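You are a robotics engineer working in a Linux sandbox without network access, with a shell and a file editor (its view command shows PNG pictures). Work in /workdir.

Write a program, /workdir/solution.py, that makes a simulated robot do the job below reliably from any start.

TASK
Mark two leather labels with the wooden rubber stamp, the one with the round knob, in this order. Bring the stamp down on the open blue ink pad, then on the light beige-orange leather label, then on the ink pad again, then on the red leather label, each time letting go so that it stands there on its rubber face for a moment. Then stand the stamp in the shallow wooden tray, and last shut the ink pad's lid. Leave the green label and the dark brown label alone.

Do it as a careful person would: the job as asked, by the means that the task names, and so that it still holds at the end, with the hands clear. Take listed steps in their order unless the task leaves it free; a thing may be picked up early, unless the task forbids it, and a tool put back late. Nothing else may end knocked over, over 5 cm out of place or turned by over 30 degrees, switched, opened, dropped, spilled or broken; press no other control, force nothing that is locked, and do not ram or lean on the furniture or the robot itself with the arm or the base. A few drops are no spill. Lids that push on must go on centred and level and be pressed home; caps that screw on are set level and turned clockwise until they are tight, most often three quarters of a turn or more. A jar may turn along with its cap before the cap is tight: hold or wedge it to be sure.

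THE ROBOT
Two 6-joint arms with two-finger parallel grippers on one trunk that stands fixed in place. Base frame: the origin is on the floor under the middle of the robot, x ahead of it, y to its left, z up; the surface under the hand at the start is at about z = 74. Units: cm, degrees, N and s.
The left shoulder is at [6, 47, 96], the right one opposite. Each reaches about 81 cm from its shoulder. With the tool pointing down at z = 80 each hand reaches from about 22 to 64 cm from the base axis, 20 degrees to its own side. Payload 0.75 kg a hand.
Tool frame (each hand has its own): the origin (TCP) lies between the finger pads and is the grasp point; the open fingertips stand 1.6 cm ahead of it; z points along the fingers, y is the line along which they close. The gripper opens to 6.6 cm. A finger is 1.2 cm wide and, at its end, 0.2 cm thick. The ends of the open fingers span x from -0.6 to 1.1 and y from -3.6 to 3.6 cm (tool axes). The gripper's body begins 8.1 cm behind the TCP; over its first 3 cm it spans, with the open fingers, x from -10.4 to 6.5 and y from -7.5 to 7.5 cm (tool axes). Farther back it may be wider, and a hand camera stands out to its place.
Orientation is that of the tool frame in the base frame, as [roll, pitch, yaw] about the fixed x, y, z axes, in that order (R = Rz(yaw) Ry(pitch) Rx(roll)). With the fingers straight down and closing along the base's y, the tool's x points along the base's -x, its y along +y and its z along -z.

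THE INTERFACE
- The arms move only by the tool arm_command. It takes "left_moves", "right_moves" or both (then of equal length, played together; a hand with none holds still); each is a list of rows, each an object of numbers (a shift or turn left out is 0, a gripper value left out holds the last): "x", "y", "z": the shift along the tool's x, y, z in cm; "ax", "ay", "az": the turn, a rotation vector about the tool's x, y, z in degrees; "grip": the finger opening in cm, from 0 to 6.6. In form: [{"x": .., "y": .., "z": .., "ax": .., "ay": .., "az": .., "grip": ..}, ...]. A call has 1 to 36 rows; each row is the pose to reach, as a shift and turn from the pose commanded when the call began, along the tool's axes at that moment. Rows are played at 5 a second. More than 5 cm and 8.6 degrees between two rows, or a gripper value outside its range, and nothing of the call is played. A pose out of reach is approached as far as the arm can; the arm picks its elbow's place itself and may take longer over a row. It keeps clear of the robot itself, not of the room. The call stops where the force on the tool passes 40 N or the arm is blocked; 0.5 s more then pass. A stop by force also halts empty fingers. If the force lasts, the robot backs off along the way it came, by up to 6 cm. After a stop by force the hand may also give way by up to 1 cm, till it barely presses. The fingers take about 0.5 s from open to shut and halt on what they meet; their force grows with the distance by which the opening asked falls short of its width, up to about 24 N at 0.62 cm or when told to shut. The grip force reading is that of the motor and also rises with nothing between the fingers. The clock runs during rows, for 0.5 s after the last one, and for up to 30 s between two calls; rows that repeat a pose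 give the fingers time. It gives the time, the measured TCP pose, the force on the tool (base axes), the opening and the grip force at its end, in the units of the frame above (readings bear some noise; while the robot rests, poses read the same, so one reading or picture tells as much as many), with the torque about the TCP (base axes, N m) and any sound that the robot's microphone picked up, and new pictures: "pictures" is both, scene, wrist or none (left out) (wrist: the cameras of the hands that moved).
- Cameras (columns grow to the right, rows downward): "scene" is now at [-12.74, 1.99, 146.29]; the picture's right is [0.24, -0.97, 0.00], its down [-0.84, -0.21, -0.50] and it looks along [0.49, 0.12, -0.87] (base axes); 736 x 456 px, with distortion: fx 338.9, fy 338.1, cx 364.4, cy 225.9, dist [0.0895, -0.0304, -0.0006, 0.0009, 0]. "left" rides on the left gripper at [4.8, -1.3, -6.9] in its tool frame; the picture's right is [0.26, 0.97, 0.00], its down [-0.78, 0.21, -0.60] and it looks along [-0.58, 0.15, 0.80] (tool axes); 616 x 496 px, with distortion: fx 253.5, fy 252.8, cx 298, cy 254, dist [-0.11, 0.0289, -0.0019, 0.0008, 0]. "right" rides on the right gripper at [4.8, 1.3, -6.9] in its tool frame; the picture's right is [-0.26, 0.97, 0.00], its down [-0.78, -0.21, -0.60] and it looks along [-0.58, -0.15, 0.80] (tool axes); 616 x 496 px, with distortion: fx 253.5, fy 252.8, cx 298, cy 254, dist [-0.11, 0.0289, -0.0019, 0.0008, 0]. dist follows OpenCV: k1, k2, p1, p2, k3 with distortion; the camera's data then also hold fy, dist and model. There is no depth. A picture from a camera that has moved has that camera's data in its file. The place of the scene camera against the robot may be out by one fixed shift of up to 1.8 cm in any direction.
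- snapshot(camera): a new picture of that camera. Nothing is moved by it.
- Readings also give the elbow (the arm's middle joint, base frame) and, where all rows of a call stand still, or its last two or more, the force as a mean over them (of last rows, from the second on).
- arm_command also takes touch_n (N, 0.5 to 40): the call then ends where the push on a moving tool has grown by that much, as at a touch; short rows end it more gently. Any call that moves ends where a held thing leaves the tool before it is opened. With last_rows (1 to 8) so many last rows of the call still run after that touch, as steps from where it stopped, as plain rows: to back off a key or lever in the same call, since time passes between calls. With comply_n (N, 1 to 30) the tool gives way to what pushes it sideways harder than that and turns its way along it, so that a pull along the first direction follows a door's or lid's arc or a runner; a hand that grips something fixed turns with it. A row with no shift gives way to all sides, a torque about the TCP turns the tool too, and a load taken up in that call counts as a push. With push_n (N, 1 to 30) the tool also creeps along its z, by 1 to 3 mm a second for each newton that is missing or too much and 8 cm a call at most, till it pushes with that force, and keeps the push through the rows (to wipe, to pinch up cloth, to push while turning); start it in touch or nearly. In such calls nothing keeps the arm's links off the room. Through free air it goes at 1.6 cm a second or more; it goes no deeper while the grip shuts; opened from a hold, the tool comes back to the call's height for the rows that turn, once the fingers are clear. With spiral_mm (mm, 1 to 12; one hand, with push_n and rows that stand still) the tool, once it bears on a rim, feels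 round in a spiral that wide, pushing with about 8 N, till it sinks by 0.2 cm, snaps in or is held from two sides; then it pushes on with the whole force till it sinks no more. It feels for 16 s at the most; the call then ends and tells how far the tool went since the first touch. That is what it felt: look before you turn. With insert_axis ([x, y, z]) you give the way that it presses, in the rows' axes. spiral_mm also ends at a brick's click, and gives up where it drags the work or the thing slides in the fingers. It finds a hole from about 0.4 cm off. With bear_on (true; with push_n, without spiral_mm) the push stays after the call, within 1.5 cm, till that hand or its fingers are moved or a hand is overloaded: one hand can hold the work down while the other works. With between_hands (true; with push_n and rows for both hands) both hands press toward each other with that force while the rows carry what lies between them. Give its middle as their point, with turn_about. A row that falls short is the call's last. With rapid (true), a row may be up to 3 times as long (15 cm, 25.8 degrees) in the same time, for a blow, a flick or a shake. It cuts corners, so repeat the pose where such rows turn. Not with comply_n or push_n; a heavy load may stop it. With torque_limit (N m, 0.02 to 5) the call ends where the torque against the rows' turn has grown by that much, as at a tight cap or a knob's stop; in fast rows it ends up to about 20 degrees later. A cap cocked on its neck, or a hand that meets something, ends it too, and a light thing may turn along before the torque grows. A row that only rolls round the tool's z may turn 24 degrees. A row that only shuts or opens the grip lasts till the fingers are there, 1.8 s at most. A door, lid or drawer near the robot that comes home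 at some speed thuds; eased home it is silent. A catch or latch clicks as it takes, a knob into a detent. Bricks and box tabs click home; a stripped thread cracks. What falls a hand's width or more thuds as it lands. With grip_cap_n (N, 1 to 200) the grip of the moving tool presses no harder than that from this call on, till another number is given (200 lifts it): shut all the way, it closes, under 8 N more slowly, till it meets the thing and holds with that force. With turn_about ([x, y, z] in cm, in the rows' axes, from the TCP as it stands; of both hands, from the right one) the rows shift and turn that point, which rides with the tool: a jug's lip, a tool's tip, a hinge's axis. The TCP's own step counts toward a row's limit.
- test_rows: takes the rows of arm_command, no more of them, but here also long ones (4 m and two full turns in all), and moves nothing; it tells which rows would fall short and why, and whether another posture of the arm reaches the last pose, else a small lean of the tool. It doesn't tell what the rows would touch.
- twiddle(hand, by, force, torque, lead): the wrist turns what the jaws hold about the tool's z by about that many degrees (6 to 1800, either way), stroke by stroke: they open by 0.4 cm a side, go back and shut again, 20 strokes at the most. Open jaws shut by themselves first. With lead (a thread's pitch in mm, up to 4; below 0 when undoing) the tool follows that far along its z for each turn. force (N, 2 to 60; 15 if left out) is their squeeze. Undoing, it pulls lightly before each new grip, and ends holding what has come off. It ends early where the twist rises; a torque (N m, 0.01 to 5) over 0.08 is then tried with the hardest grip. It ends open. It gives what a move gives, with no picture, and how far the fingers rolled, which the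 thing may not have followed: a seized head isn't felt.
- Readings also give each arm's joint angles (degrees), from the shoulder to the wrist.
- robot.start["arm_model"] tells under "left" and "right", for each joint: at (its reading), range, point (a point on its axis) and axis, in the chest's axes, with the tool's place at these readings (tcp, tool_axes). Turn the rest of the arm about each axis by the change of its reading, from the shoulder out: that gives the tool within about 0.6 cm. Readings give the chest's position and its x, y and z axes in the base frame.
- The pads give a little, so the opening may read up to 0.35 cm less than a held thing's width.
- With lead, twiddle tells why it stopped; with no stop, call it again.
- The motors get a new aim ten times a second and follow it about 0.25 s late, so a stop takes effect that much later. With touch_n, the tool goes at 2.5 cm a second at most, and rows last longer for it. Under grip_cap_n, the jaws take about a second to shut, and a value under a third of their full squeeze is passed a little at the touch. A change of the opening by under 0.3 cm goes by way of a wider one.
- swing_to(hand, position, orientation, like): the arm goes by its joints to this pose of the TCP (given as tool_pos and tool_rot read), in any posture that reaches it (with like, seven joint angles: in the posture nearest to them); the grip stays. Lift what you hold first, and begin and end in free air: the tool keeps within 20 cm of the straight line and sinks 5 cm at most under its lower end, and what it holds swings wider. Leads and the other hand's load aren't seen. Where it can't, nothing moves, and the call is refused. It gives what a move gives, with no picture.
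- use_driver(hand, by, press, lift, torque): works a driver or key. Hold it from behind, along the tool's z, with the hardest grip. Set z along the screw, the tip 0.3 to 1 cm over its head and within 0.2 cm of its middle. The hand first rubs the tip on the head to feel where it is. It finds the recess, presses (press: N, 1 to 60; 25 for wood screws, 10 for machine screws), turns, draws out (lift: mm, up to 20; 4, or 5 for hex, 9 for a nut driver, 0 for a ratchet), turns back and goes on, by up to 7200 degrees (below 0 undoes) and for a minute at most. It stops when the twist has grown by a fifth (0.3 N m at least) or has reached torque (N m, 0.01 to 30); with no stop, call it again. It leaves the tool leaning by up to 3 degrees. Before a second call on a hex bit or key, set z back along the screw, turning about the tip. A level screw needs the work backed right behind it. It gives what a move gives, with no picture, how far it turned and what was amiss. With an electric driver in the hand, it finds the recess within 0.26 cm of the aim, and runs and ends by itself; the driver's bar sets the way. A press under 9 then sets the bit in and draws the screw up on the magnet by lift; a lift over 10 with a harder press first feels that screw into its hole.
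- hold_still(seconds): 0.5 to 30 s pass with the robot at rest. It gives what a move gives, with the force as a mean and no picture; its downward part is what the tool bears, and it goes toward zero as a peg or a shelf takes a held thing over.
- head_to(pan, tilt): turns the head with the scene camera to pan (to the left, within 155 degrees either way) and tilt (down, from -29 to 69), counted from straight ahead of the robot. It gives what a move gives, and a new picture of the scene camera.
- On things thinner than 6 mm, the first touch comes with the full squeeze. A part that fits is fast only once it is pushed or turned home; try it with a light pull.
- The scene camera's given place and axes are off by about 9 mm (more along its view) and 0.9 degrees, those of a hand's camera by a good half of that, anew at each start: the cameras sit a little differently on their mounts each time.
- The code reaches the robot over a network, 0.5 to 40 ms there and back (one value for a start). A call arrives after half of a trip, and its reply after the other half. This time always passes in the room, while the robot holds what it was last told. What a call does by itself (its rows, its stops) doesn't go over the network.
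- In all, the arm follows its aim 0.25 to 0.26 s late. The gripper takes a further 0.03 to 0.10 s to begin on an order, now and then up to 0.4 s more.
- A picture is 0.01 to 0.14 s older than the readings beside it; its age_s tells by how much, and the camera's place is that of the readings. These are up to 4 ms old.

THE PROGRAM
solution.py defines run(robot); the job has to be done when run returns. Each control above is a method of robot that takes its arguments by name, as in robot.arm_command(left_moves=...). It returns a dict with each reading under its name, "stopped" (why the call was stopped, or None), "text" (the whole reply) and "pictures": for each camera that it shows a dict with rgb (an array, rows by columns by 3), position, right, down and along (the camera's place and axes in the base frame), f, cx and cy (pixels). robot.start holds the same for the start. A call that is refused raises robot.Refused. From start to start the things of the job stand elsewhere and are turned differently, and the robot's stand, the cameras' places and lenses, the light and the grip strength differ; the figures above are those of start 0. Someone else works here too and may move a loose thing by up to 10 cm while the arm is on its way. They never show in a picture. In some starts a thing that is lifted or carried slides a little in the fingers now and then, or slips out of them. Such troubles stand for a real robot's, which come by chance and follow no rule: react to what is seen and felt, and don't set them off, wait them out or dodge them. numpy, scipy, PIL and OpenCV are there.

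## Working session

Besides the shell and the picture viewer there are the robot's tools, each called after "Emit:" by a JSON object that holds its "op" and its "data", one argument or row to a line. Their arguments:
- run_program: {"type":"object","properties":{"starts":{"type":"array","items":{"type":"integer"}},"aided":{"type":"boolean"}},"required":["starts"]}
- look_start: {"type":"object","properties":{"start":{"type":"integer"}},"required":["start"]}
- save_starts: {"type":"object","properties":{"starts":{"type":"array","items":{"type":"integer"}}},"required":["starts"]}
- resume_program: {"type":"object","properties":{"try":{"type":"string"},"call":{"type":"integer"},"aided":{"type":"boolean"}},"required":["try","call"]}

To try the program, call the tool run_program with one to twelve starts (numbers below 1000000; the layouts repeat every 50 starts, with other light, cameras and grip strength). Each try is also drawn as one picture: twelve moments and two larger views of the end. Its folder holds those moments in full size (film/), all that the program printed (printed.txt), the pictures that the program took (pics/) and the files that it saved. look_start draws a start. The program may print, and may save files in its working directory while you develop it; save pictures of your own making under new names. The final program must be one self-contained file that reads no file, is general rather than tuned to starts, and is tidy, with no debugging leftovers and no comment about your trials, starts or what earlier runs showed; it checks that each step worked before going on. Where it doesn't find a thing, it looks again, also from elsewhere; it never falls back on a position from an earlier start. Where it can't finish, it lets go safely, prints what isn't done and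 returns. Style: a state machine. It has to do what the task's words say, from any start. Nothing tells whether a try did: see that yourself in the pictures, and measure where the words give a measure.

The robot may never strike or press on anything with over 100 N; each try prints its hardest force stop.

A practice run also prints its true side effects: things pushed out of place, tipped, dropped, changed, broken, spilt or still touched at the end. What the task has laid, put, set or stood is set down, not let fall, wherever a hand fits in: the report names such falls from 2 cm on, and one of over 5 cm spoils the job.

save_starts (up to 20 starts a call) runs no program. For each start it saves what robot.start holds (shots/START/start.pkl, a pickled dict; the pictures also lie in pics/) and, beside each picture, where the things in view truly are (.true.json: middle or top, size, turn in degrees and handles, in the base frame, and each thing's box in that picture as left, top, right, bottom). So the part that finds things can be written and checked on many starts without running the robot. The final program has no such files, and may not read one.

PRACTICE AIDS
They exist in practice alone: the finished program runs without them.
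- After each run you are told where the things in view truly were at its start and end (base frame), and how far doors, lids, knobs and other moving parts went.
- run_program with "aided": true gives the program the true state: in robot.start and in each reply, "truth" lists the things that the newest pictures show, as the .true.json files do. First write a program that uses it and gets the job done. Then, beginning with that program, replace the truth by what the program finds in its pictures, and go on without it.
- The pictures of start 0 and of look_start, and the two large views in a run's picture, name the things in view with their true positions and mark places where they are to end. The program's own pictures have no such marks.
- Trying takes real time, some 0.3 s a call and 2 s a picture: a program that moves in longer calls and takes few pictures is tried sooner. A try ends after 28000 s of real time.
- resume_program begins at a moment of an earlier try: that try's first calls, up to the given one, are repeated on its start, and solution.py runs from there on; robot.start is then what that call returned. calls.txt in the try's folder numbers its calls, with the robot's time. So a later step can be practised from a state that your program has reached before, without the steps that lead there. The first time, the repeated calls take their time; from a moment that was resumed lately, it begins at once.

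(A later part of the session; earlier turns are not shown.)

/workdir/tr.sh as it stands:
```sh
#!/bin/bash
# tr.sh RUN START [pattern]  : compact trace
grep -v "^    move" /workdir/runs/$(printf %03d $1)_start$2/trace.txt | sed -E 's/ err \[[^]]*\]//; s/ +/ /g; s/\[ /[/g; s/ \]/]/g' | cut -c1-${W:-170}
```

Emit:
{"op": "run_program", "data": {
  "starts": [120,122,123,124,125,129,130,131]
}}

```text
start 120: the program ran to its end; ended at 217 s after 177 calls; force stops 0; side effects: none; picture: runs/013_start120/film.png
truly, at the start (base frame, cm): rubber stamp middle [46.4, -8.5, 77.9], turned -156.0 degrees; ink pad middle [46.4, 1.3, 74.6], turned 3.0 degrees; leather label middle [51.6, 29.5, 74.2], turned 6.0 degrees; leather label middle [55.2, -21.8, 74.2], turned -83.0 degrees; label tray top [47.9, 16.1, 74.5], turned -84.0 degrees; ink pad lid middle [46.1, 7.0, 78.7], turned to 115.0 degrees (shut 0.0, open 115.0); label tray middle [47.9, 16.1, 74.7], turned -84.0 degrees; leather label middle [36.0, 5.7, 74.2], turned -90.0 degrees; row counter clear key middle [60.6, 23.0, 76.0], slid to -0.0 (shut 0.0, open 0.2); row counter plus key middle [60.6, 26.0, 76.0], slid to -0.0 (shut 0.0, open 0.2); leather label middle [52.0, 35.7, 74.2], turned -90.0 degrees; row counter middle [62.5, 24.7, 74.9], turned -90.0 degrees; mobile phone middle [64.5, 12.2, 74.4], turned -73.0 degrees; care card middle [61.5, -2.3, 74.0], turned -103.0 degrees; pale yarn ball middle [64.0, 42.8, 78.0], turned -90.0 degrees; granny square middle [65.0, -23.0, 74.3], its own corners [[57.1, -20.0, 74.3], [62.0, -30.9, 74.3], [72.9, -26.0, 74.3], [68.0, -15.1, 74.3]], 100% lying open
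truly, at the end (base frame, cm): rubber stamp middle [48.1, 16.1, 78.4], turned 96.0 degrees; ink pad middle [46.4, 1.3, 74.6], turned 3.0 degrees; leather label middle [51.6, 29.5, 74.2], turned 6.0 degrees; leather label middle [55.2, -21.8, 74.2], turned -83.0 degrees; label tray top [47.9, 16.1, 74.5], turned -84.0 degrees; ink pad lid middle [46.4, 1.1, 75.5], turned to -0.0 degrees (shut 0.0, open 115.0); stitch chart middle [43.4, 63.2, 74.0], its own corners [[35.5, 70.5, 74.0], [35.6, 55.9, 74.0], [51.4, 56.0, 74.0], [51.3, 70.6, 74.0]], 100% lying open; leather label middle [52.0, 35.7, 74.2], turned -90.0 degrees; pale yarn ball middle [64.0, 42.8, 78.0], turned -90.0 degrees; crochet hook middle [44.5, 72.7, 75.4], turned -8.0 degrees; yarn scale tare button middle [58.8, -61.4, 75.9], slid to -0.0 (shut 0.0, open 0.2); bead bowl middle [63.0, -39.0, 76.6], turned -90.0 degrees; yarn ball middle [44.5, 77.0, 78.8], turned -90.0 degrees; mottled yarn ball middle [66.3, 51.6, 78.3], turned -90.0 degrees; row counter plus key middle [60.6, 26.0, 76.0], slid to -0.0 (shut 0.0, open 0.2); label tray middle [47.9, 16.1, 74.7], turned -84.0 degrees
truly, parts that move: ink pad lid turns from 0 (shut) to 115 (open) degrees: 115 at the start, -0 to 115 on the way, -0 at the end; row counter clear key slides from 0 (shut) to 2 (open) mm: -0 at the start, -0 to -0 on the way, -0 at the end; row counter plus key slides from 0 (shut) to 2 (open) mm: -0 at the start, -0 to -0 on the way, -0 at the end; yarn scale tare button slides from 0 (shut) to 2 (open) mm: -0 at the start, -0 to -0 on the way, -0 at the end
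The stamp stood on the pad.
The stamp stood on the beige label.
The stamp stood on the pad.
The stamp stood on the red label.
The stamp stood on the tray.
The lid is shut, and the job is done.
looks 48 calls 177 real 272

start 122: the program ran to its end; ended at 168 s after 159 calls; force stops 0; side effects: none; picture: runs/013_start122/film.png
truly, at the start (base frame, cm): rubber stamp middle [36.8, -5.7, 77.9], turned 60.0 degrees; ink pad middle [35.4, 19.1, 74.6], turned -15.0 degrees; leather label middle [48.6, 28.4, 74.2], turned 148.0 degrees; leather label middle [39.3, 3.8, 74.2], turned 106.0 degrees; label tray top [31.5, 31.5, 74.5], turned -171.0 degrees; ink pad lid middle [36.9, 24.6, 78.7], turned to 115.0 degrees (shut 0.0, open 115.0); leather label middle [47.0, 41.2, 74.2], turned -90.0 degrees; label tray middle [31.5, 31.5, 74.7], turned -171.0 degrees; pale yarn ball middle [59.0, 47.8, 78.0], turned -90.0 degrees; stitch chart middle [38.5, 68.2, 74.0], its own corners [[30.5, 75.5, 74.0], [30.6, 60.9, 74.0], [46.4, 61.0, 74.0], [46.3, 75.6, 74.0]], 100% lying open; row counter plus key middle [55.6, 31.5, 76.0], slid to -0.0 (shut 0.0, open 0.2); mottled yarn ball middle [61.4, 56.6, 78.3], turned -90.0 degrees; leather label middle [31.0, 11.2, 74.2], turned -90.0 degrees; row counter middle [57.5, 30.2, 74.9], turned -90.0 degrees; pale yarn ball middle [68.4, 45.0, 78.0], turned -90.0 degrees; crochet hook middle [39.5, 77.7, 75.4], turned -8.0 degrees
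truly, at the end (base frame, cm): rubber stamp middle [31.5, 31.5, 78.4], turned 169.0 degrees; ink pad middle [35.4, 19.1, 74.6], turned -15.0 degrees; leather label middle [48.6, 28.4, 74.2], turned 149.0 degrees; leather label middle [39.3, 3.8, 74.2], turned 106.0 degrees; label tray top [31.5, 31.5, 74.5], turned -171.0 degrees; ink pad lid middle [35.4, 18.8, 75.5], turned to -0.0 degrees (shut 0.0, open 115.0); label tray middle [31.5, 31.5, 74.7], turned -171.0 degrees; leather label middle [47.0, 41.2, 74.2], turned -90.0 degrees; yarn scale tare button middle [53.8, -56.4, 75.9], slid to -0.0 (shut 0.0, open 0.2); pale yarn ball middle [59.0, 47.8, 78.0], turned -90.0 degrees; stitch chart middle [38.5, 68.2, 74.0], its own corners [[30.5, 75.5, 74.0], [30.6, 60.9, 74.0], [46.4, 61.0, 74.0], [46.3, 75.6, 74.0]], 100% lying open; bead bowl middle [58.0, -34.0, 76.6], turned -90.0 degrees; row counter plus key middle [55.6, 31.5, 76.0], slid to -0.0 (shut 0.0, open 0.2); row counter clear key middle [55.6, 28.5, 76.0], slid to -0.0 (shut 0.0, open 0.2); mottled yarn ball middle [61.4, 56.6, 78.3], turned -90.0 degrees; row counter middle [57.5, 30.2, 74.9], turned -90.0 degrees
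truly, parts that move: ink pad lid turns from 0 (shut) to 115 (open) degrees: 115 at the start, -0 to 115 on the way, -0 at the end; row counter plus key slides from 0 (shut) to 2 (open) mm: -0 at the start, -0 to -0 on the way, -0 at the end; yarn scale tare button slides from 0 (shut) to 2 (open) mm: -0 at the start, -0 to -0 on the way, -0 at the end; row counter clear key slides from 0 (shut) to 2 (open) mm: -0 at the start, -0 to -0 on the way, -0 at the end
The stamp stood on the pad.
The stamp stood on the beige label.
The stamp stood on the pad.
The stamp stood on the red label.
The stamp stood on the tray.
The lid is shut, and the job is done.
looks 49 calls 159 real 210

start 123: the program ran to its end; ended at 207 s after 175 calls; force stops 0; side effects: none; picture: runs/013_start123/film.png
truly, at the start (base frame, cm): rubber stamp middle [33.1, -17.0, 77.9], turned -143.0 degrees; ink pad middle [37.3, 0.4, 74.6], turned -10.0 degrees; leather label middle [43.8, 15.1, 74.2], turned -176.0 degrees; leather label middle [44.9, -26.8, 74.2], turned -75.0 degrees; label tray top [30.6, 13.0, 74.5], turned -13.0 degrees; ink pad lid middle [38.3, 6.0, 78.7], turned to 115.0 degrees (shut 0.0, open 115.0); label tray middle [30.6, 13.0, 74.7], turned -13.0 degrees; leather label middle [26.9, -2.0, 74.2], turned -90.0 degrees; row counter clear key middle [51.5, 15.3, 76.0], slid to -0.0 (shut 0.0, open 0.2); row counter plus key middle [51.5, 18.3, 76.0], slid to -0.0 (shut 0.0, open 0.2); leather label middle [42.9, 28.0, 74.2], turned -90.0 degrees; row counter middle [53.4, 17.0, 74.9], turned -90.0 degrees; mobile phone middle [55.4, 4.5, 74.4], turned -73.0 degrees; care card middle [52.4, -10.0, 74.0], turned -103.0 degrees; crochet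 hook middle [70.4, 17.0, 82.4], turned 136.0 degrees; crochet hook middle [70.9, 20.5, 82.5], turned 9.0 degrees
truly, at the end (base frame, cm): rubber stamp middle [30.9, 13.0, 78.4], turned 163.0 degrees; ink pad middle [37.3, 0.4, 74.6], turned -10.0 degrees; leather label middle [43.8, 15.1, 74.2], turned -176.0 degrees; leather label middle [44.9, -26.8, 74.2], turned -75.0 degrees; label tray top [30.6, 13.0, 74.5], turned -13.0 degrees; ink pad lid middle [37.3, 0.2, 75.5], turned to -0.0 degrees (shut 0.0, open 115.0); stitch chart middle [38.5, 58.2, 74.0], its own corners [[30.5, 65.5, 74.0], [30.6, 50.9, 74.0], [46.4, 51.0, 74.0], [46.3, 65.6, 74.0]], 100% lying open; leather label middle [42.9, 28.0, 74.2], turned -90.0 degrees; crochet hook middle [39.5, 67.7, 75.4], turned -8.0 degrees; bead bowl middle [58.0, -44.0, 76.6], turned -90.0 degrees; pale yarn ball middle [59.0, 37.8, 78.0], turned -90.0 degrees; yarn ball middle [39.5, 72.0, 78.8], turned -90.0 degrees; mottled yarn ball middle [61.4, 46.6, 78.3], turned -90.0 degrees; stoneware plate middle [39.7, 72.1, 75.3], turned -90.0 degrees; yarn scale tare button middle [53.8, -66.4, 75.9], slid to -0.0 (shut 0.0, open 0.2); row counter plus key middle [51.5, 18.3, 76.0], slid to -0.0 (shut 0.0, open 0.2)
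truly, parts that move: ink pad lid turns from 0 (shut) to 115 (open) degrees: 115 at the start, -0 to 115 on the way, -0 at the end; row counter clear key slides from 0 (shut) to 2 (open) mm: -0 at the start, -0 to -0 on the way, -0 at the end; row counter plus key slides from 0 (shut) to 2 (open) mm: -0 at the start, -0 to -0 on the way, -0 at the end; yarn scale tare button slides from 0 (shut) to 2 (open) mm: -0 at the start, -0 to -0 on the way, -0 at the end
The stamp stood on the pad.
The stamp stood on the beige label.
The stamp stood on the pad.
The stamp stood on the red label.
The stamp stood on the tray.
The lid is shut, and the job is done.
looks 48 calls 175 real 259

start 124: the program ran to its end; ended at 213 s after 172 calls; force stops 0; side effects: none; picture: runs/013_start124/film.png
truly, at the start (base frame, cm): rubber stamp middle [37.7, -8.8, 77.9], turned 178.0 degrees; ink pad middle [39.1, 5.6, 74.6], turned -90.0 degrees; leather label middle [45.4, 22.6, 74.2], turned 174.0 degrees; leather label middle [34.2, -25.0, 74.2], turned -45.0 degrees; label tray top [29.6, 18.9, 74.5], turned -170.0 degrees; ink pad lid middle [44.8, 5.6, 78.7], turned to 115.0 degrees (shut 0.0, open 115.0); leather label middle [27.8, -2.0, 74.2], turned -90.0 degrees; label tray middle [29.6, 18.9, 74.7], turned -170.0 degrees; leather label middle [43.8, 28.0, 74.2], turned -90.0 degrees; care card middle [53.3, -10.0, 74.0], turned -103.0 degrees; row counter plus key middle [52.4, 18.3, 76.0], slid to -0.0 (shut 0.0, open 0.2); row counter clear key middle [52.4, 15.3, 76.0], slid to -0.0 (shut 0.0, open 0.2); row counter middle [54.3, 17.0, 74.9], turned -90.0 degrees; mobile phone middle [56.3, 4.5, 74.4], turned -73.0 degrees; pale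 yarn ball middle [59.0, 37.8, 78.0], turned -90.0 degrees; granny square middle [60.0, -28.0, 74.3], its own corners [[52.1, -25.0, 74.3], [57.0, -35.9, 74.3], [67.9, -31.0, 74.3], [63.0, -20.1, 74.3]], 100% lying open
truly, at the end (base frame, cm): rubber stamp middle [29.9, 18.9, 78.4], turned -10.0 degrees; ink pad middle [39.1, 5.6, 74.6], turned -90.0 degrees; leather label middle [45.4, 22.6, 74.2], turned 174.0 degrees; leather label middle [34.2, -25.0, 74.2], turned -45.0 degrees; label tray top [29.6, 18.9, 74.5], turned -170.0 degrees; ink pad lid middle [38.9, 5.6, 75.5], turned to -0.0 degrees (shut 0.0, open 115.0); stitch chart middle [38.4, 58.2, 74.0], its own corners [[30.5, 65.5, 74.0], [30.6, 50.9, 74.0], [46.4, 51.0, 74.0], [46.3, 65.6, 74.0]], 100% lying open; leather label middle [43.8, 28.0, 74.2], turned -90.0 degrees; crochet hook middle [39.5, 67.7, 75.4], turned -8.0 degrees; pale yarn ball middle [59.0, 37.8, 78.0], turned -90.0 degrees; bead bowl middle [58.0, -44.0, 76.6], turned -90.0 degrees; yarn ball middle [39.5, 72.0, 78.8], turned -90.0 degrees; mottled yarn ball middle [61.3, 46.6, 78.3], turned -90.0 degrees; label tray middle [29.6, 18.9, 74.7], turned -170.0 degrees; stoneware plate middle [39.7, 72.1, 75.3], turned -90.0 degrees; yarn scale tare button middle [53.8, -66.4, 75.9], slid to -0.0 (shut 0.0, open 0.2)
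truly, parts that move: ink pad lid turns from 0 (shut) to 115 (open) degrees: 115 at the start, -0 to 115 on the way, -0 at the end; row counter plus key slides from 0 (shut) to 2 (open) mm: -0 at the start, -0 to -0 on the way, -0 at the end; row counter clear key slides from 0 (shut) to 2 (open) mm: -0 at the start, -0 to -0 on the way, -0 at the end; yarn scale tare button slides from 0 (shut) to 2 (open) mm: -0 at the start, -0 to -0 on the way, -0 at the end
The stamp stood on the pad.
The stamp stood on the beige label.
The stamp stood on the pad.
The stamp stood on the red label.
The stamp stood on the tray.
The lid is shut, and the job is done.
looks 49 calls 172 real 257

start 125: the program ran to its end; ended at 204 s after 174 calls; force stops 0; side effects: none; picture: runs/013_start125/film.png
truly, at the start (base frame, cm): rubber stamp middle [34.7, -8.2, 77.9], turned 141.0 degrees; ink pad middle [39.2, 6.1, 74.6], turned -1.0 degrees; leather label middle [48.6, 28.5, 74.2], turned 27.0 degrees; leather label middle [38.1, -15.4, 74.2], turned -139.0 degrees; label tray top [35.9, 29.1, 74.5], turned 123.0 degrees; ink pad lid middle [39.3, 11.8, 78.7], turned to 115.0 degrees (shut 0.0, open 115.0); leather label middle [30.4, 8.0, 74.2], turned -90.0 degrees; label tray middle [35.9, 29.1, 74.7], turned 123.0 degrees; row counter plus key middle [55.0, 28.3, 76.0], slid to -0.0 (shut 0.0, open 0.2); row counter clear key middle [55.0, 25.3, 76.0], slid to -0.0 (shut 0.0, open 0.2); leather label middle [46.4, 38.0, 74.2], turned -90.0 degrees; row counter middle [56.9, 27.0, 74.9], turned -90.0 degrees; mobile phone middle [58.9, 14.5, 74.4], turned -73.0 degrees; care card middle [55.9, 0.0, 74.0], turned -103.0 degrees; crochet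 hook middle [73.9, 27.0, 82.4], turned 136.0 degrees; crochet hook middle [74.4, 30.5, 82.5], turned 9.0 degrees
truly, at the end (base frame, cm): rubber stamp middle [36.3, 29.5, 78.4], turned -94.0 degrees; ink pad middle [39.2, 6.1, 74.6], turned -1.0 degrees; leather label middle [48.7, 28.6, 74.2], turned 27.0 degrees; leather label middle [38.1, -15.4, 74.2], turned -139.0 degrees; label tray top [35.9, 29.1, 74.5], turned 123.0 degrees; ink pad lid middle [39.2, 5.9, 75.5], turned to -0.0 degrees (shut 0.0, open 115.0); leather label middle [46.4, 38.0, 74.2], turned -90.0 degrees; label tray middle [35.9, 29.1, 74.7], turned 123.0 degrees; stitch chart middle [43.5, 68.2, 74.0], its own corners [[35.5, 75.5, 74.0], [35.6, 60.9, 74.0], [51.4, 61.0, 74.0], [51.3, 75.6, 74.0]], 100% lying open; row counter plus key middle [55.0, 28.3, 76.0], slid to -0.0 (shut 0.0, open 0.2); yarn scale tare button middle [58.8, -56.4, 75.9], slid to -0.0 (shut 0.0, open 0.2); pale yarn ball middle [64.0, 47.8, 78.0], turned -90.0 degrees; row counter middle [56.9, 27.0, 74.9], turned -90.0 degrees; bead bowl middle [63.0, -34.0, 76.6], turned -90.0 degrees; mottled yarn ball middle [66.4, 56.6, 78.3], turned -90.0 degrees; crochet hook middle [44.5, 77.7, 75.4], turned -8.0 degrees
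truly, parts that move: ink pad lid turns from 0 (shut) to 115 (open) degrees: 115 at the start, -0 to 115 on the way, -0 at the end; row counter plus key slides from 0 (shut) to 2 (open) mm: -0 at the start, -0 to -0 on the way, -0 at the end; row counter clear key slides from 0 (shut) to 2 (open) mm: -0 at the start, -0 to -0 on the way, -0 at the end; yarn scale tare button slides from 0 (shut) to 2 (open) mm: -0 at the start, -0 to -0 on the way, -0 at the end
The stamp stood on the pad.
The stamp stood on the beige label.
The stamp stood on the pad.
The stamp stood on the red label.
The stamp stood on the tray.
The lid is shut, and the job is done.
looks 49 calls 174 real 247

start 129: the program ran to its end; ended at 191 s after 160 calls; force stops 0; side effects: none; picture: runs/013_start129/film.png
truly, at the start (base frame, cm): rubber stamp middle [27.0, -20.3, 77.9], turned 128.0 degrees; ink pad middle [39.2, -1.5, 74.6], turned -10.0 degrees; leather label middle [41.7, 23.1, 74.2], turned 35.0 degrees; leather label middle [40.4, -23.6, 74.2], turned 101.0 degrees; label tray top [34.7, 12.9, 74.5], turned -8.0 degrees; ink pad lid middle [40.2, 4.1, 78.7], turned to 115.0 degrees (shut 0.0, open 115.0); label tray middle [34.7, 12.9, 74.7], turned -8.0 degrees; row counter clear key middle [51.0, 15.3, 76.0], slid to -0.0 (shut 0.0, open 0.2); care card middle [51.9, -10.0, 74.0], turned -103.0 degrees; leather label middle [26.4, -2.0, 74.2], turned -90.0 degrees; row counter plus key middle [51.0, 18.3, 76.0], slid to -0.0 (shut 0.0, open 0.2); leather label middle [42.4, 28.0, 74.2], turned -90.0 degrees; row counter middle [52.9, 17.0, 74.9], turned -90.0 degrees; mobile phone middle [54.9, 4.5, 74.4], turned -73.0 degrees; granny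 square middle [60.0, -28.0, 74.3], its own corners [[52.1, -25.0, 74.3], [57.0, -35.9, 74.3], [67.9, -31.1, 74.3], [63.0, -20.1, 74.3]], 100% lying open; bead bowl middle [58.0, -44.0, 76.6], turned -90.0 degrees
truly, at the end (base frame, cm): rubber stamp middle [34.9, 13.1, 78.4], turned -178.0 degrees; ink pad middle [39.2, -1.5, 74.6], turned -10.0 degrees; leather label middle [41.7, 23.1, 74.2], turned 35.0 degrees; leather label middle [40.4, -23.6, 74.2], turned 102.0 degrees; label tray top [34.7, 12.9, 74.5], turned -8.0 degrees; ink pad lid middle [39.2, -1.7, 75.5], turned to -0.0 degrees (shut 0.0, open 115.0); stitch chart middle [38.5, 58.2, 74.0], its own corners [[30.5, 65.5, 74.0], [30.6, 50.9, 74.0], [46.4, 51.0, 74.0], [46.3, 65.6, 74.0]], 100% lying open; leather label middle [42.4, 28.0, 74.2], turned -90.0 degrees; crochet hook middle [39.5, 67.7, 75.4], turned -8.0 degrees; yarn ball middle [39.5, 72.0, 78.8], turned -90.0 degrees; bead bowl middle [58.0, -44.0, 76.6], turned -90.0 degrees; pale yarn ball middle [59.0, 37.8, 78.0], turned -90.0 degrees; mottled yarn ball middle [61.4, 46.6, 78.3], turned -90.0 degrees; stoneware plate middle [39.7, 72.1, 75.3], turned -90.0 degrees; yarn scale tare button middle [53.8, -66.4, 75.9], slid to -0.0 (shut 0.0, open 0.2); row counter plus key middle [51.0, 18.3, 76.0], slid to -0.0 (shut 0.0, open 0.2)
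truly, parts that move: ink pad lid turns from 0 (shut) to 115 (open) degrees: 115 at the start, -0 to 115 on the way, -0 at the end; row counter clear key slides from 0 (shut) to 2 (open) mm: -0 at the start, -0 to -0 on the way, -0 at the end; row counter plus key slides from 0 (shut) to 2 (open) mm: -0 at the start, -0 to -0 on the way, -0 at the end; yarn scale tare button slides from 0 (shut) to 2 (open) mm: -0 at the start, -0 to -0 on the way, -0 at the end
The stamp stood on the pad.
The stamp stood on the beige label.
The stamp stood on the pad.
The stamp stood on the red label.
The stamp stood on the tray.
The lid is shut, and the job is done.
looks 46 calls 160 real 235

start 130: the program ran to its end; ended at 189 s after 166 calls; force stops 0; side effects: none; picture: runs/013_start130/film.png
truly, at the start (base frame, cm): rubber stamp middle [27.0, 5.8, 77.9], turned 90.0 degrees; ink pad middle [39.5, 11.7, 74.6], turned 162.0 degrees; leather label middle [36.1, 21.1, 74.2], turned -56.0 degrees; leather label middle [47.3, -7.0, 74.2], turned -120.0 degrees; label tray top [32.3, 31.1, 74.5], turned 3.0 degrees; ink pad lid middle [37.8, 6.3, 78.7], turned to 115.0 degrees (shut 0.0, open 115.0); leather label middle [31.0, 12.5, 74.2], turned -90.0 degrees; leather label middle [47.0, 42.5, 74.2], turned -90.0 degrees; label tray middle [32.3, 31.1, 74.7], turned 3.0 degrees; row counter plus key middle [55.6, 32.8, 76.0], slid to -0.0 (shut 0.0, open 0.2); pale yarn ball middle [59.0, 47.8, 78.0], turned -90.0 degrees; care card middle [56.5, 4.5, 74.0], turned -103.0 degrees; row counter middle [57.5, 31.5, 74.9], turned -90.0 degrees; mottled yarn ball middle [61.3, 56.6, 78.3], turned -90.0 degrees; pale yarn ball middle [68.4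, 45.0, 78.0], turned -90.0 degrees; granny square middle [60.0, -18.0, 74.3], its own corners [[52.1, -15.0, 74.3], [57.0, -25.9, 74.3], [67.9, -21.0, 74.3], [63.0, -10.1, 74.3]], 100% lying open
truly, at the end (base frame, cm): rubber stamp middle [32.4, 31.1, 78.4], turned -121.0 degrees; ink pad middle [39.5, 11.7, 74.6], turned 163.0 degrees; leather label middle [36.1, 21.1, 74.2], turned -56.0 degrees; leather label middle [47.3, -7.0, 74.2], turned -120.0 degrees; label tray top [32.3, 31.1, 74.5], turned 3.0 degrees; ink pad lid middle [39.6, 11.9, 75.5], turned to -0.0 degrees (shut 0.0, open 115.0); label tray middle [32.3, 31.1, 74.7], turned 3.0 degrees; leather label middle [47.0, 42.5, 74.2], turned -90.0 degrees; yarn scale tare button middle [53.8, -56.4, 75.9], slid to -0.0 (shut 0.0, open 0.2); pale yarn ball middle [59.0, 47.8, 78.0], turned -90.0 degrees; stitch chart middle [38.4, 68.2, 74.0], its own corners [[30.5, 75.5, 74.0], [30.6, 60.9, 74.0], [46.4, 61.0, 74.0], [46.3, 75.6, 74.0]], 100% lying open; row counter plus key middle [55.6, 32.8, 76.0], slid to -0.0 (shut 0.0, open 0.2); bead bowl middle [58.0, -34.0, 76.6], turned -90.0 degrees; mottled yarn ball middle [61.3, 56.6, 78.3], turned -90.0 degrees; row counter middle [57.5, 31.5, 74.9], turned -90.0 degrees; yarn scale middle [63.0, -52.0, 74.9], turned -97.0 degrees
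truly, parts that move: ink pad lid turns from 0 (shut) to 115 (open) degrees: 115 at the start, -0 to 115 on the way, -0 at the end; row counter plus key slides from 0 (shut) to 2 (open) mm: -0 at the start, -0 to -0 on the way, -0 at the end; yarn scale tare button slides from 0 (shut) to 2 (open) mm: -0 at the start, -0 to -0 on the way, -0 at the end; row counter clear key slides from 0 (shut) to 2 (open) mm: -0 at the start, -0 to -0 on the way, -0 at the end
The stamp stood on the pad.
The stamp stood on the beige label.
The stamp stood on the pad.
The stamp stood on the red label.
The stamp stood on the tray.
The lid is shut, and the job is done.
looks 50 calls 166 real 241

start 131: the program ran to its end; ended at 208 s after 172 calls; force stops 0; side effects: none; picture: runs/013_start131/film.png
truly, at the start (base frame, cm): rubber stamp middle [33.2, -20.4, 77.9], turned -82.0 degrees; ink pad middle [36.9, -4.4, 74.6], turned -65.0 degrees; leather label middle [38.5, 15.3, 74.2], turned 93.0 degrees; leather label middle [28.3, -7.1, 74.2], turned -162.0 degrees; label tray top [29.0, 26.8, 74.5], turned 160.0 degrees; ink pad lid middle [42.1, -2.0, 78.7], turned to 115.0 degrees (shut 0.0, open 115.0); granny square middle [60.0, -23.0, 74.3], its own corners [[52.1, -20.0, 74.3], [57.0, -30.9, 74.3], [67.9, -26.0, 74.3], [63.0, -15.1, 74.3]], 100% lying open; care card middle [49.4, -5.0, 74.0], turned -103.0 degrees; bead bowl middle [58.0, -39.0, 76.6], turned -90.0 degrees; leather label middle [23.9, 3.0, 74.2], turned -90.0 degrees; row counter clear key middle [48.5, 20.3, 76.0], slid to -0.0 (shut 0.0, open 0.2); label tray middle [29.0, 26.8, 74.7], turned 160.0 degrees; row counter plus key middle [48.5, 23.3, 76.0], slid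 to -0.0 (shut 0.0, open 0.2); row counter middle [50.4, 22.0, 74.9], turned -90.0 degrees; mobile phone middle [52.4, 9.5, 74.4], turned -73.0 degrees; leather label middle [39.9, 33.0, 74.2], turned -90.0 degrees
truly, at the end (base frame, cm): rubber stamp middle [29.2, 26.7, 78.4], turned -6.0 degrees; ink pad middle [36.9, -4.4, 74.6], turned -65.0 degrees; leather label middle [38.5, 15.3, 74.2], turned 93.0 degrees; leather label middle [28.3, -7.1, 74.2], turned -162.0 degrees; label tray top [29.0, 26.8, 74.5], turned 160.0 degrees; ink pad lid middle [36.7, -4.5, 75.5], turned to -0.0 degrees (shut 0.0, open 115.0); leather label middle [39.9, 33.0, 74.2], turned -90.0 degrees; label tray middle [29.0, 26.8, 74.7], turned 160.0 degrees; stitch chart middle [38.4, 63.2, 74.0], its own corners [[30.5, 70.5, 74.0], [30.6, 55.9, 74.0], [46.4, 56.0, 74.0], [46.3, 70.6, 74.0]], 100% lying open; pale yarn ball middle [59.0, 42.8, 78.0], turned -90.0 degrees; bead bowl middle [58.0, -39.0, 76.6], turned -90.0 degrees; row counter plus key middle [48.5, 23.3, 76.0], slid to -0.0 (shut 0.0, open 0.2); yarn scale tare button middle [53.8, -61.4, 75.9], slid to -0.0 (shut 0.0, open 0.2); mottled yarn ball middle [61.3, 51.6, 78.3], turned -90.0 degrees; crochet hook middle [39.5, 72.7, 75.4], turned -8.0 degrees; row counter clear key middle [48.5, 20.3, 76.0], slid to -0.0 (shut 0.0, open 0.2)
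truly, parts that move: ink pad lid turns from 0 (shut) to 115 (open) degrees: 115 at the start, -0 to 115 on the way, -0 at the end; row counter clear key slides from 0 (shut) to 2 (open) mm: -0 at the start, -0 to -0 on the way, -0 at the end; row counter plus key slides from 0 (shut) to 2 (open) mm: -0 at the start, -0 to -0 on the way, -0 at the end; yarn scale tare button slides from 0 (shut) to 2 (open) mm: -0 at the start, -0 to -0 on the way, -0 at the end
The stamp stood on the pad.
The stamp stood on the beige label.
The stamp stood on the pad.
The stamp stood on the red label.
The stamp stood on the tray.
The lid is shut, and the job is done.
looks 50 calls 172 real 261
```

```bash
cd /workdir && python sm.py 13
```

```text
120 | p 0.2 y0, b 0.2 y-0, p 0.5 y0, r 0.2 y-0, t 0.3 y0 | HO 
122 | p 0.2 y-5, b 0.2 y0, p 0.2 y0, r 0.3 y0, t 0.2 y-21  
123 | p 0.3 y0, b 0.3 y0, p 0.3 y0, r 0.3 y0, t 0.4 y-4   14:slide 0.6
124 | p 0.1 y-5, b 0.2 y0, p 0.1 y0, r 0.3 y0, t 0.4 y-21  
125 | p 0.2 y0, b 0.1 y-0, p 0.4 y-0, r 0.4 y-0, t 0.6 y-37  
129 | p 0.7 y1, b 0.2 y-0, p 0.4 y0, r 0.2 y-0, t 0.3 y12  
130 | p 0.1 y0, b 0.1 y-0, p 0.2 y-0, r 0.1 y-0, t 0.2 y57  
131 | p 0.4 y-0, b 0.3 y0, p 0.9 y0, r 0.4 y1, t 0.3 y12  
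```

```bash
cd /workdir && W=160 ./tr.sh 13 123 | sed -n '/APPROACH step 1/,/APPROACH step 2/p'; ls runs | tail -9
```

```text
APPROACH step 1 c37 t40.4 right q [59. 53. 51. -5. 67. 34.] w 4.95
 on pad True [0.18 0.21 1.19] yaw 0 lean 0.2
 look 11 c42 left pa7/98 gr6/100 be10/100 st10/98 knob [-0.12 -0.49 6.32] lean 0.4 z 75.16
GRASP step 1 c42 t52.5 left q [-56. 48. 60. 1. 63. -2.] w 5.0
 look 12 c45 left pa3/98 gr4/100 pa3/98 st10/100 gr4/100 knob [0.01 0.01 -0.26] lean 0.4 z 75.25
 look 13 c49 left pa6/97 gr4/100 be4/100 pa6/97 st7/99 gr4/100 be4/100 knob [0.14 0.07 -0.18] lean 0.2 z 78.32
CARRY step 1 c49 t59.1 left q [-56. 53. 58. 1. 60. -2.] w 2.68
 look 14 c51 left pa4/74 be10/100 pa4/72 st7/88 knob [0.05 0.06 0.19] lean 2.2 z 77.93
SET_DOWN step 1 c51 t62.9 left q [-43. 45. 73. 1. 53. -3.] w 2.74
 look 15 c54 left br3/100 st7/100 br3/100 S:be0/0 knob [0.09 0.04 0.08] lean 0.4 z 75.80
 look 16 c62 left st7/99 knob [0.09 0.07 0.06] lean 0.4 z 74.29
 on beige label True [0.24 -0.13 0.29] yaw 0 lean 0.4
LET_STAND step 1 c62 t70.5 left q [-41. 46. 78. 1. 48. -1.] w 2.74
 look 17 c67 left pa6/59 br5/100 pa6/59 st10/100 br5/100 S:be1/0 knob [0.73 -0.2 7.18] lean 0.2 z 74.16
 look 18 c68 scene pa9/98 tr9/84 re10/100 gr10/100 br10/100 S:be0/0
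 on beige label True [0.19 -0.17 0.16] yaw 0 lean 0.2
SURVEY step 2 c68 t76.0 left q [-41. 38. 77. 1. 56. -1.] w 5.0
APPROACH step 2 c68 t76.0 left q [-41. 38. 77. 1. 56. -1.] w 5.0
012_start68
013_start120
013_start122
013_start123
013_start124
013_start125
013_start129
013_start130
013_start131
```

View /workdir/runs/013_start120/film.png

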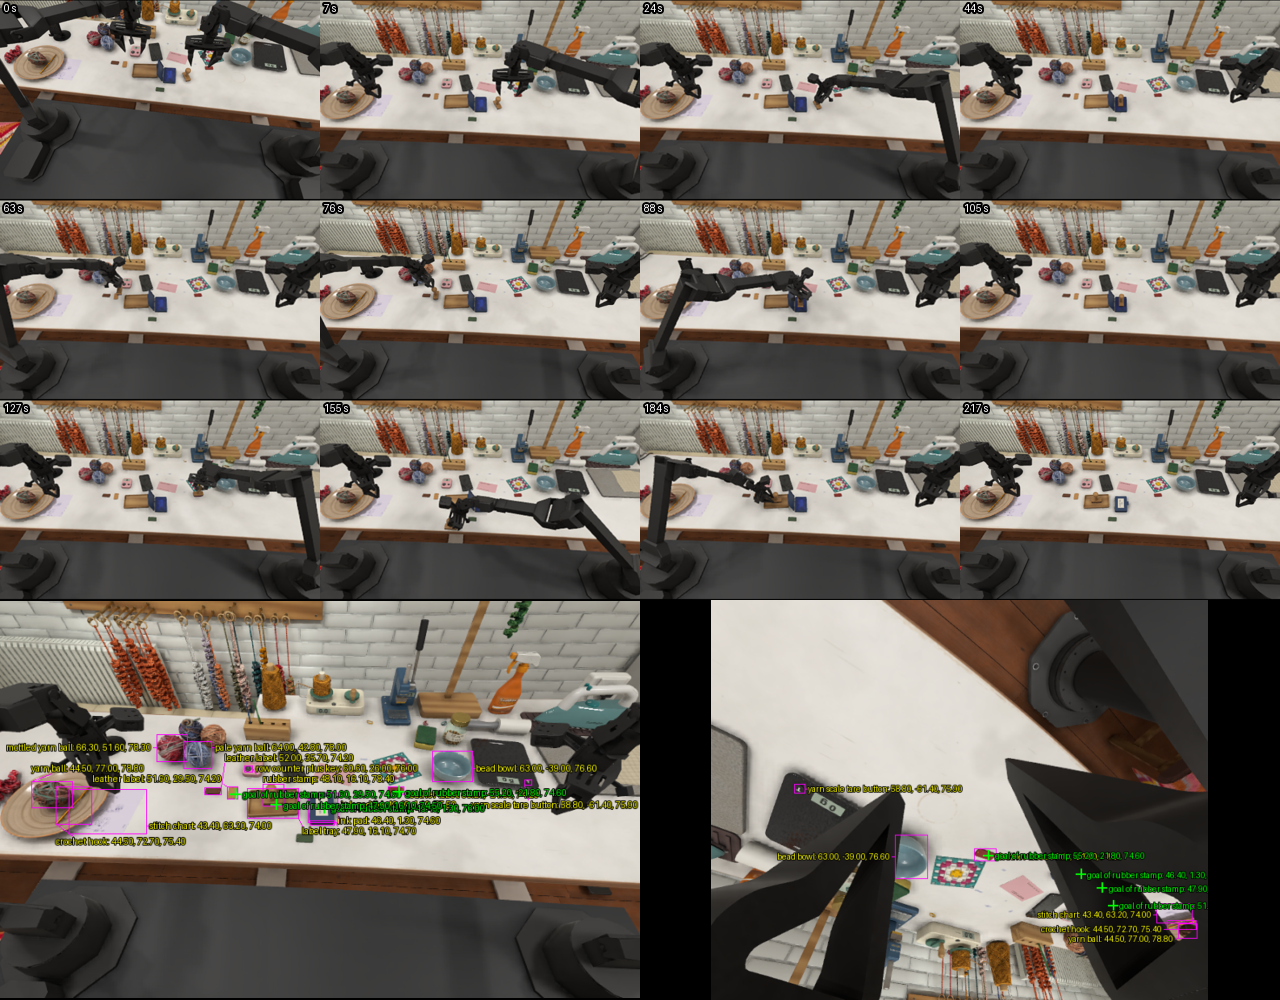

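```bash
cd /workdir && wc -l src/*.py && cat src/80_job.py
```

```text
   36 src/00_head.py
   97 src/10_geometry.py
  113 src/20_shapes.py
  148 src/30_view.py
   85 src/40_match.py
  202 src/50_arm.py
  244 src/60_world.py
  249 src/70_plan.py
  352 src/80_job.py
 1526 total
# ---------------------------------------------------------------------------
# The job
# ---------------------------------------------------------------------------

STEPS = ("pad", "beige label", "pad", "red label", "tray")


class State(Enum):
    PREPARE = auto()
    SURVEY = auto()
    APPROACH = auto()
    GRASP = auto()
    HAND_OVER = auto()
    CARRY = auto()
    SET_DOWN = auto()
    LET_STAND = auto()
    PUT_ASIDE = auto()
    SHUT_LID = auto()
    CHECK_END = auto()
    RECOVER = auto()
    GIVE_UP = auto()
    DONE = auto()


def has_moved(before, after):
    return distance(before, after) > 1.5 or angle_between(before, after) > 12


class Job:
    """The state machine. Each state has a method of its name, which returns the next state."""

    MOST_SETBACKS = 14
    MOST_STATES = 160

    def __init__(self, robot):
        self.link = Link(robot)
        self.arms = {side: Arm(self.link, side) for side in SIDES}
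        self.world = World(self.link, self.arms)
        self.arm = self.arms["right"]
        self.step = 0
        self.plan = None

    def run(self):
        state, setbacks = State.PREPARE, 0
        for count in itertools.count():
            try:
                state = getattr(self, state.name.lower())()
            except Setback as setback:
                print(f"{state.name}: {setback}")
                state, setbacks = State.RECOVER, setbacks + 1
            if state is State.DONE:
                return
            if setbacks > self.MOST_SETBACKS or count > self.MOST_STATES:
                state = State.GIVE_UP

    @property
    def station(self):
        return STEPS[self.step]

    @property
    def planner(self):
        return Planner(self.world, self.arm)

    # States

    def prepare(self):
        """Look over the table with all cameras, and take the hands aside."""
        self.link.call("head_to", pan=3, tilt=50)
        for arm in self.arms.values():
            if arm.opening < OPEN - 0.1:
                arm.grip(OPEN)
        for camera in CAMERAS:
            self.world.look(camera, set(SHAPES) - self.world.known)
        self._park(*self.arms.values())
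        self.world.look("scene", SHAPES)
        return State.SURVEY

    def survey(self):
        """Find what is needed and not known, and take up the job where it stands."""
        if not self._find(*{"pad", "stamp", *STEPS[self.step:]} - self.world.known):
            return State.GIVE_UP
        if self.step == len(STEPS):
            return State.SHUT_LID if self.world.lid_angle else State.CHECK_END
        return State.CARRY if self.world.holder else State.APPROACH

    def approach(self):
        """Choose hand and grasp for the next step, and bring the hand before the knob."""
        world = self.world
        if STATIONS[self.station] is ON_LABEL and not self._stamp_on("pad"):
            self.step -= 1  # a stamp that has stood elsewhere needs fresh ink
        self.arm, self.plan = self._best_arm(lambda planner: planner.transfer(self.station))
        if self.plan.grasp is None:
            raise Setback(f"no hand can take the stamp to the {self.station}")
        self._clear_the_way()
        planned = world.pose("stamp")
        self._travel(self.arm, backed_off(planned @ self.plan.grasp))
        if not self._sees("stamp") or has_moved(planned, world.pose("stamp")):
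            return State.SURVEY
        return State.GRASP

    def grasp(self):
        """Shut the fingers on the knob, and lift."""
        self._take_hold(self.plan.grasp)
        self.arm.glide(shifted(self.arm.pose, (HOVER + 0.5) * UP))
        self._check_hold()
        return State.HAND_OVER if self.plan.seat is None else State.CARRY

    def hand_over(self):
        """Hold the stamp out, and let the other hand take it by the block."""
        giver, taker = self.arm, self.planner.other
        meeting = self.planner.meeting(self.station)
        if meeting.seat is None:
            return State.PUT_ASIDE
        taker.grip(AJAR)
        self._travel(giver, meeting.seat @ inv(self.world.stamp))
        self._check_hold()
        self.arm = taker
        self._travel(taker, backed_off(self.world.pose("stamp") @ meeting.grasp))
        if "stamp" not in self.world.look(taker.side, {"stamp"}):
            raise Setback("the other hand does not see the stamp")
        self._take_hold(meeting.grasp)
        self._let_go(giver)
        self._park(giver)
        self._check_hold()
        return State.CARRY

    def carry(self):
        """Take the stamp close to its station, and look at both."""
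        if not self._choose_seat():
            return State.HAND_OVER
        planned = self._seated_tool()
        self._travel(self.arm, self.planner.lookout(self.station, planned))
        if self.station not in self._check_hold(self.station) and not self._find(self.station):
            return State.SURVEY
        return State.CARRY if has_moved(planned, self._seated_tool()) else State.SET_DOWN

    def set_down(self):
        """Hold the stamp level over its seat, and lower it till it bears."""
        if not self._choose_seat():
            return State.HAND_OVER
        arm, planned = self.arm, self._seated_tool()
        self._travel(arm, shifted(planned, HOVER * UP))
        arm.settle(shifted(planned, 1.2 * UP))
        for _ in range(3):
            self._check_hold(self.station)
            planned, earlier = self._seated_tool(), planned
            if has_moved(planned, earlier):
                arm.glide(shifted(arm.pose, HOVER * UP))
                return State.CARRY
            arm.settle(shifted(planned, 0.8 * UP))
            if distance(planned, earlier) < 0.4:
                break
        arm.lower(planned)
        self._check_hold()
        if not self._stamp_on(self.station, margin=0.25):
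            raise Setback("the stamp came down off its seat")
        return State.LET_STAND

    def let_stand(self):
        """Let go, draw back, and see that the stamp stands where it should."""
        self._let_go(self.arm)
        self.link.call("hold_still", seconds=1.0)
        seen = self.world.look(self.arm.side, {"stamp", self.station})
        if self.station not in seen:  # it is under the stamp, unless it shows elsewhere
            self.world.look("scene", {self.station})
        if not self._find(*{"stamp"} - seen) or not self._stamp_on(self.station):
            raise Setback(f"the stamp does not stand on the {self.station}")
        print(f"The stamp stood on the {self.station}.")
        self.step += 1
        return State.SURVEY

    def put_aside(self):
        """Stand the stamp on a bare patch of the table."""
        tool = self.planner.bare_patch() @ inv(self.world.stamp)
        self._travel(self.arm, shifted(tool, HOVER * UP))
        self.arm.lower(tool)
        self._let_go(self.arm)
        self._sees("stamp")
        return State.SURVEY

    def shut_lid(self):
        """Push the lid over from behind."""
        world = self.world
        self.arm, stroke = self._best_arm(Planner.lid_stroke)
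        if stroke.tools is None:
            raise Setback("no hand can get behind the lid")
        arm, planned = self.arm, world.pose("pad")
        self._clear_the_way()
        self._travel(arm, shifted(planned @ stroke.tools[len(stroke.tools) // 2], 7 * UP))
        if not self._find("pad") or has_moved(planned, world.pose("pad")):
            return State.SURVEY
        arm.grip(0.0)
        self._travel(arm, shifted(world.pose("pad") @ stroke.tools[0], 6 * UP))
        world.look(arm.side, {"pad"})
        if has_moved(planned, world.pose("pad")):
            return State.SURVEY
        first, *rest = world.pose("pad") @ stroke.tools
        arm.settle(first)
        arm.trace(rest)
        world.lid_angle = 0
        arm.glide(shifted(backed_off(arm.pose), 4 * UP), stride=2.0)
        arm.grip(AJAR)
        return State.CHECK_END

    def check_end(self):
        """See that the lid is shut and the stamp still in the tray, and take the hands clear."""
        if not any(self.world.measure_lid(camera) for camera in self._viewpoints()):
            return State.GIVE_UP
        if not self._find("stamp") or not self._stamp_on("tray"):
            self.step = STEPS.index("tray")
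            raise Setback("the stamp no longer stands in the tray")
        if self.world.lid_angle:
            raise Setback("the lid is not shut")
        self._park(*self.arms.values())
        print("The lid is shut, and the job is done.")
        return State.DONE

    def recover(self):
        """Get the working hand free, and find out what became of the stamp."""
        world = self.world
        self.link.call("hold_still", seconds=1.0)
        if world.holder and world.holder.opening < 1.0:
            self._let_go(world.holder)
        if world.holder is self.arm:
            self.arm.glide(shifted(self.arm.pose, 1.5 * UP))
        else:
            self._let_go(self.arm)
        if world.holder:
            self.arm = world.holder
            self._park(self.planner.other)
            self._check_hold()
        else:
            self._sees("stamp")
        return State.SURVEY

    def give_up(self):
        """Let go safely, and tell what is left to do."""
        with suppress(Setback):
            if self.world.holder:
                self.arm = self.world.holder
                self._park(self.planner.other)
                self.put_aside()
            self._park(*self.arms.values())
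        print("Not done:", ", ".join([f"stamp on the {name}" for name in STEPS[self.step:]] + ["lid seen shut"]))
        return State.DONE

    # Moving

    def _travel(self, arm, tool):
        planner, goal = Planner(self.world, arm), arm.solve(tool)
        try:
            arm.follow(planner.route(goal))
        except FellShort:  # as it may where the wrist passes through straight
            arm.follow(planner.route(goal))

    def _park(self, *arms):
        for arm in arms:
            rest = make_pose([33, 46 * arm.outward, 98], tool_rotation(-50 * arm.outward, 0))
            if distance(arm.pose, rest) > 4:
                self._travel(arm, rest)

    def _clear_the_way(self):
        self._park(self.planner.other)
        if abs(self.arm.opening - AJAR) > 0.3:
            self.arm.grip(AJAR)

    def _take_hold(self, grasp):
        """Centre the working hand on a grasp by sight, and shut its fingers."""
        world, arm = self.world, self.arm
        for _ in range(3):
            planned = world.pose("stamp")
            arm.settle(planned @ grasp)
            if "stamp" not in world.look(arm.side, {"stamp"}) or has_moved(planned, world.pose("stamp")):
                raise Setback("the stamp is not between the fingers")
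            if distance(arm.pose, world.pose("stamp") @ grasp) < 0.3:
                break
        arm.grip(0.0)
        if not 2.2 < arm.opening < 3.5:
            raise Setback("the fingers missed the stamp")
        world.hand_stamp_to(arm)

    def _let_go(self, arm):
        if self.world.holder is arm:
            self.world.hand_stamp_to(None)
        arm.grip(AJAR)
        arm.glide(backed_off(arm.pose))

    # Choosing

    def _best_arm(self, make_plan):
        plans = {arm: make_plan(Planner(self.world, arm)) for arm in self.arms.values()}
        arm = min(plans, key=lambda arm: plans[arm].cost + 0.5 * (arm is not self.arm))
        return arm, plans[arm]

    def _choose_seat(self):
        self.plan = self.planner.delivery(self.station, inv(self.world.stamp)[None], slack=7)
        return self.plan.seat is not None

    def _seated_tool(self):
        return self.world.pose(self.station) @ self.plan.seat @ inv(self.world.stamp)

    # Looking

    def _viewpoints(self):
        """Bring one camera after another into place, and name it."""
        yield self.arm.side
        yield "scene"
        with suppress(Setback):
            self.arm.glide(shifted(backed_off(self.arm.pose), 7 * UP), stride=2.0)
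            yield self.arm.side
        self._park(*self.arms.values())
        yield "scene"
        for place, heading in (([30, 26, 98], -30), ([46, 22, 98], -20), ([34, 14, 98], -80), ([44, 6, 98], -40)):
            for arm in self.arms.values():
                if arm is not self.world.holder:
                    self._travel(arm, make_pose(np.multiply(place, [1, arm.outward, 1]),
                                                tool_rotation(heading * arm.outward, 0)))
                    yield arm.side
                    self._park(arm)

    def _find(self, *names):
        """Look for things till all have been seen, and tell whether they have."""
        missing, viewpoints = set(names), self._viewpoints()
        while missing and (camera := next(viewpoints, None)):
            missing -= self.world.look(camera, missing)
        self._park(self.planner.other)
        self.world.known -= missing
        for name in missing:
            print(f"The {name} was not found.")
        return not missing

    def _sees(self, name):
        """Look for a thing with the working hand; if it isn't seen, its place is forgotten."""
        if name not in self.world.look(self.arm.side, {name}):
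            self.world.known.discard(name)
        return name in self.world.known

    def _check_hold(self, *wanted):
        """See how the stamp sits in the fingers, and name the things seen."""
        if self.arm.opening < 1.0:
            raise Setback("the stamp has left the fingers")
        return self.world.look(self.arm.side, {"stamp", *wanted})

    def _stamp_on(self, name, margin=0.0):
        stamp, station = inv(self.world.pose(name)) @ self.world.pose("stamp"), STATIONS[name]
        offset = origin(stamp) - station.seat
        aloft = self.world.holder and offset[2] > 0.8
        return norm(offset[:2]) < station.near - margin and lean(stamp[:3, 2]) < 8 and not aloft


def run(robot):
    Job(robot).run()
```

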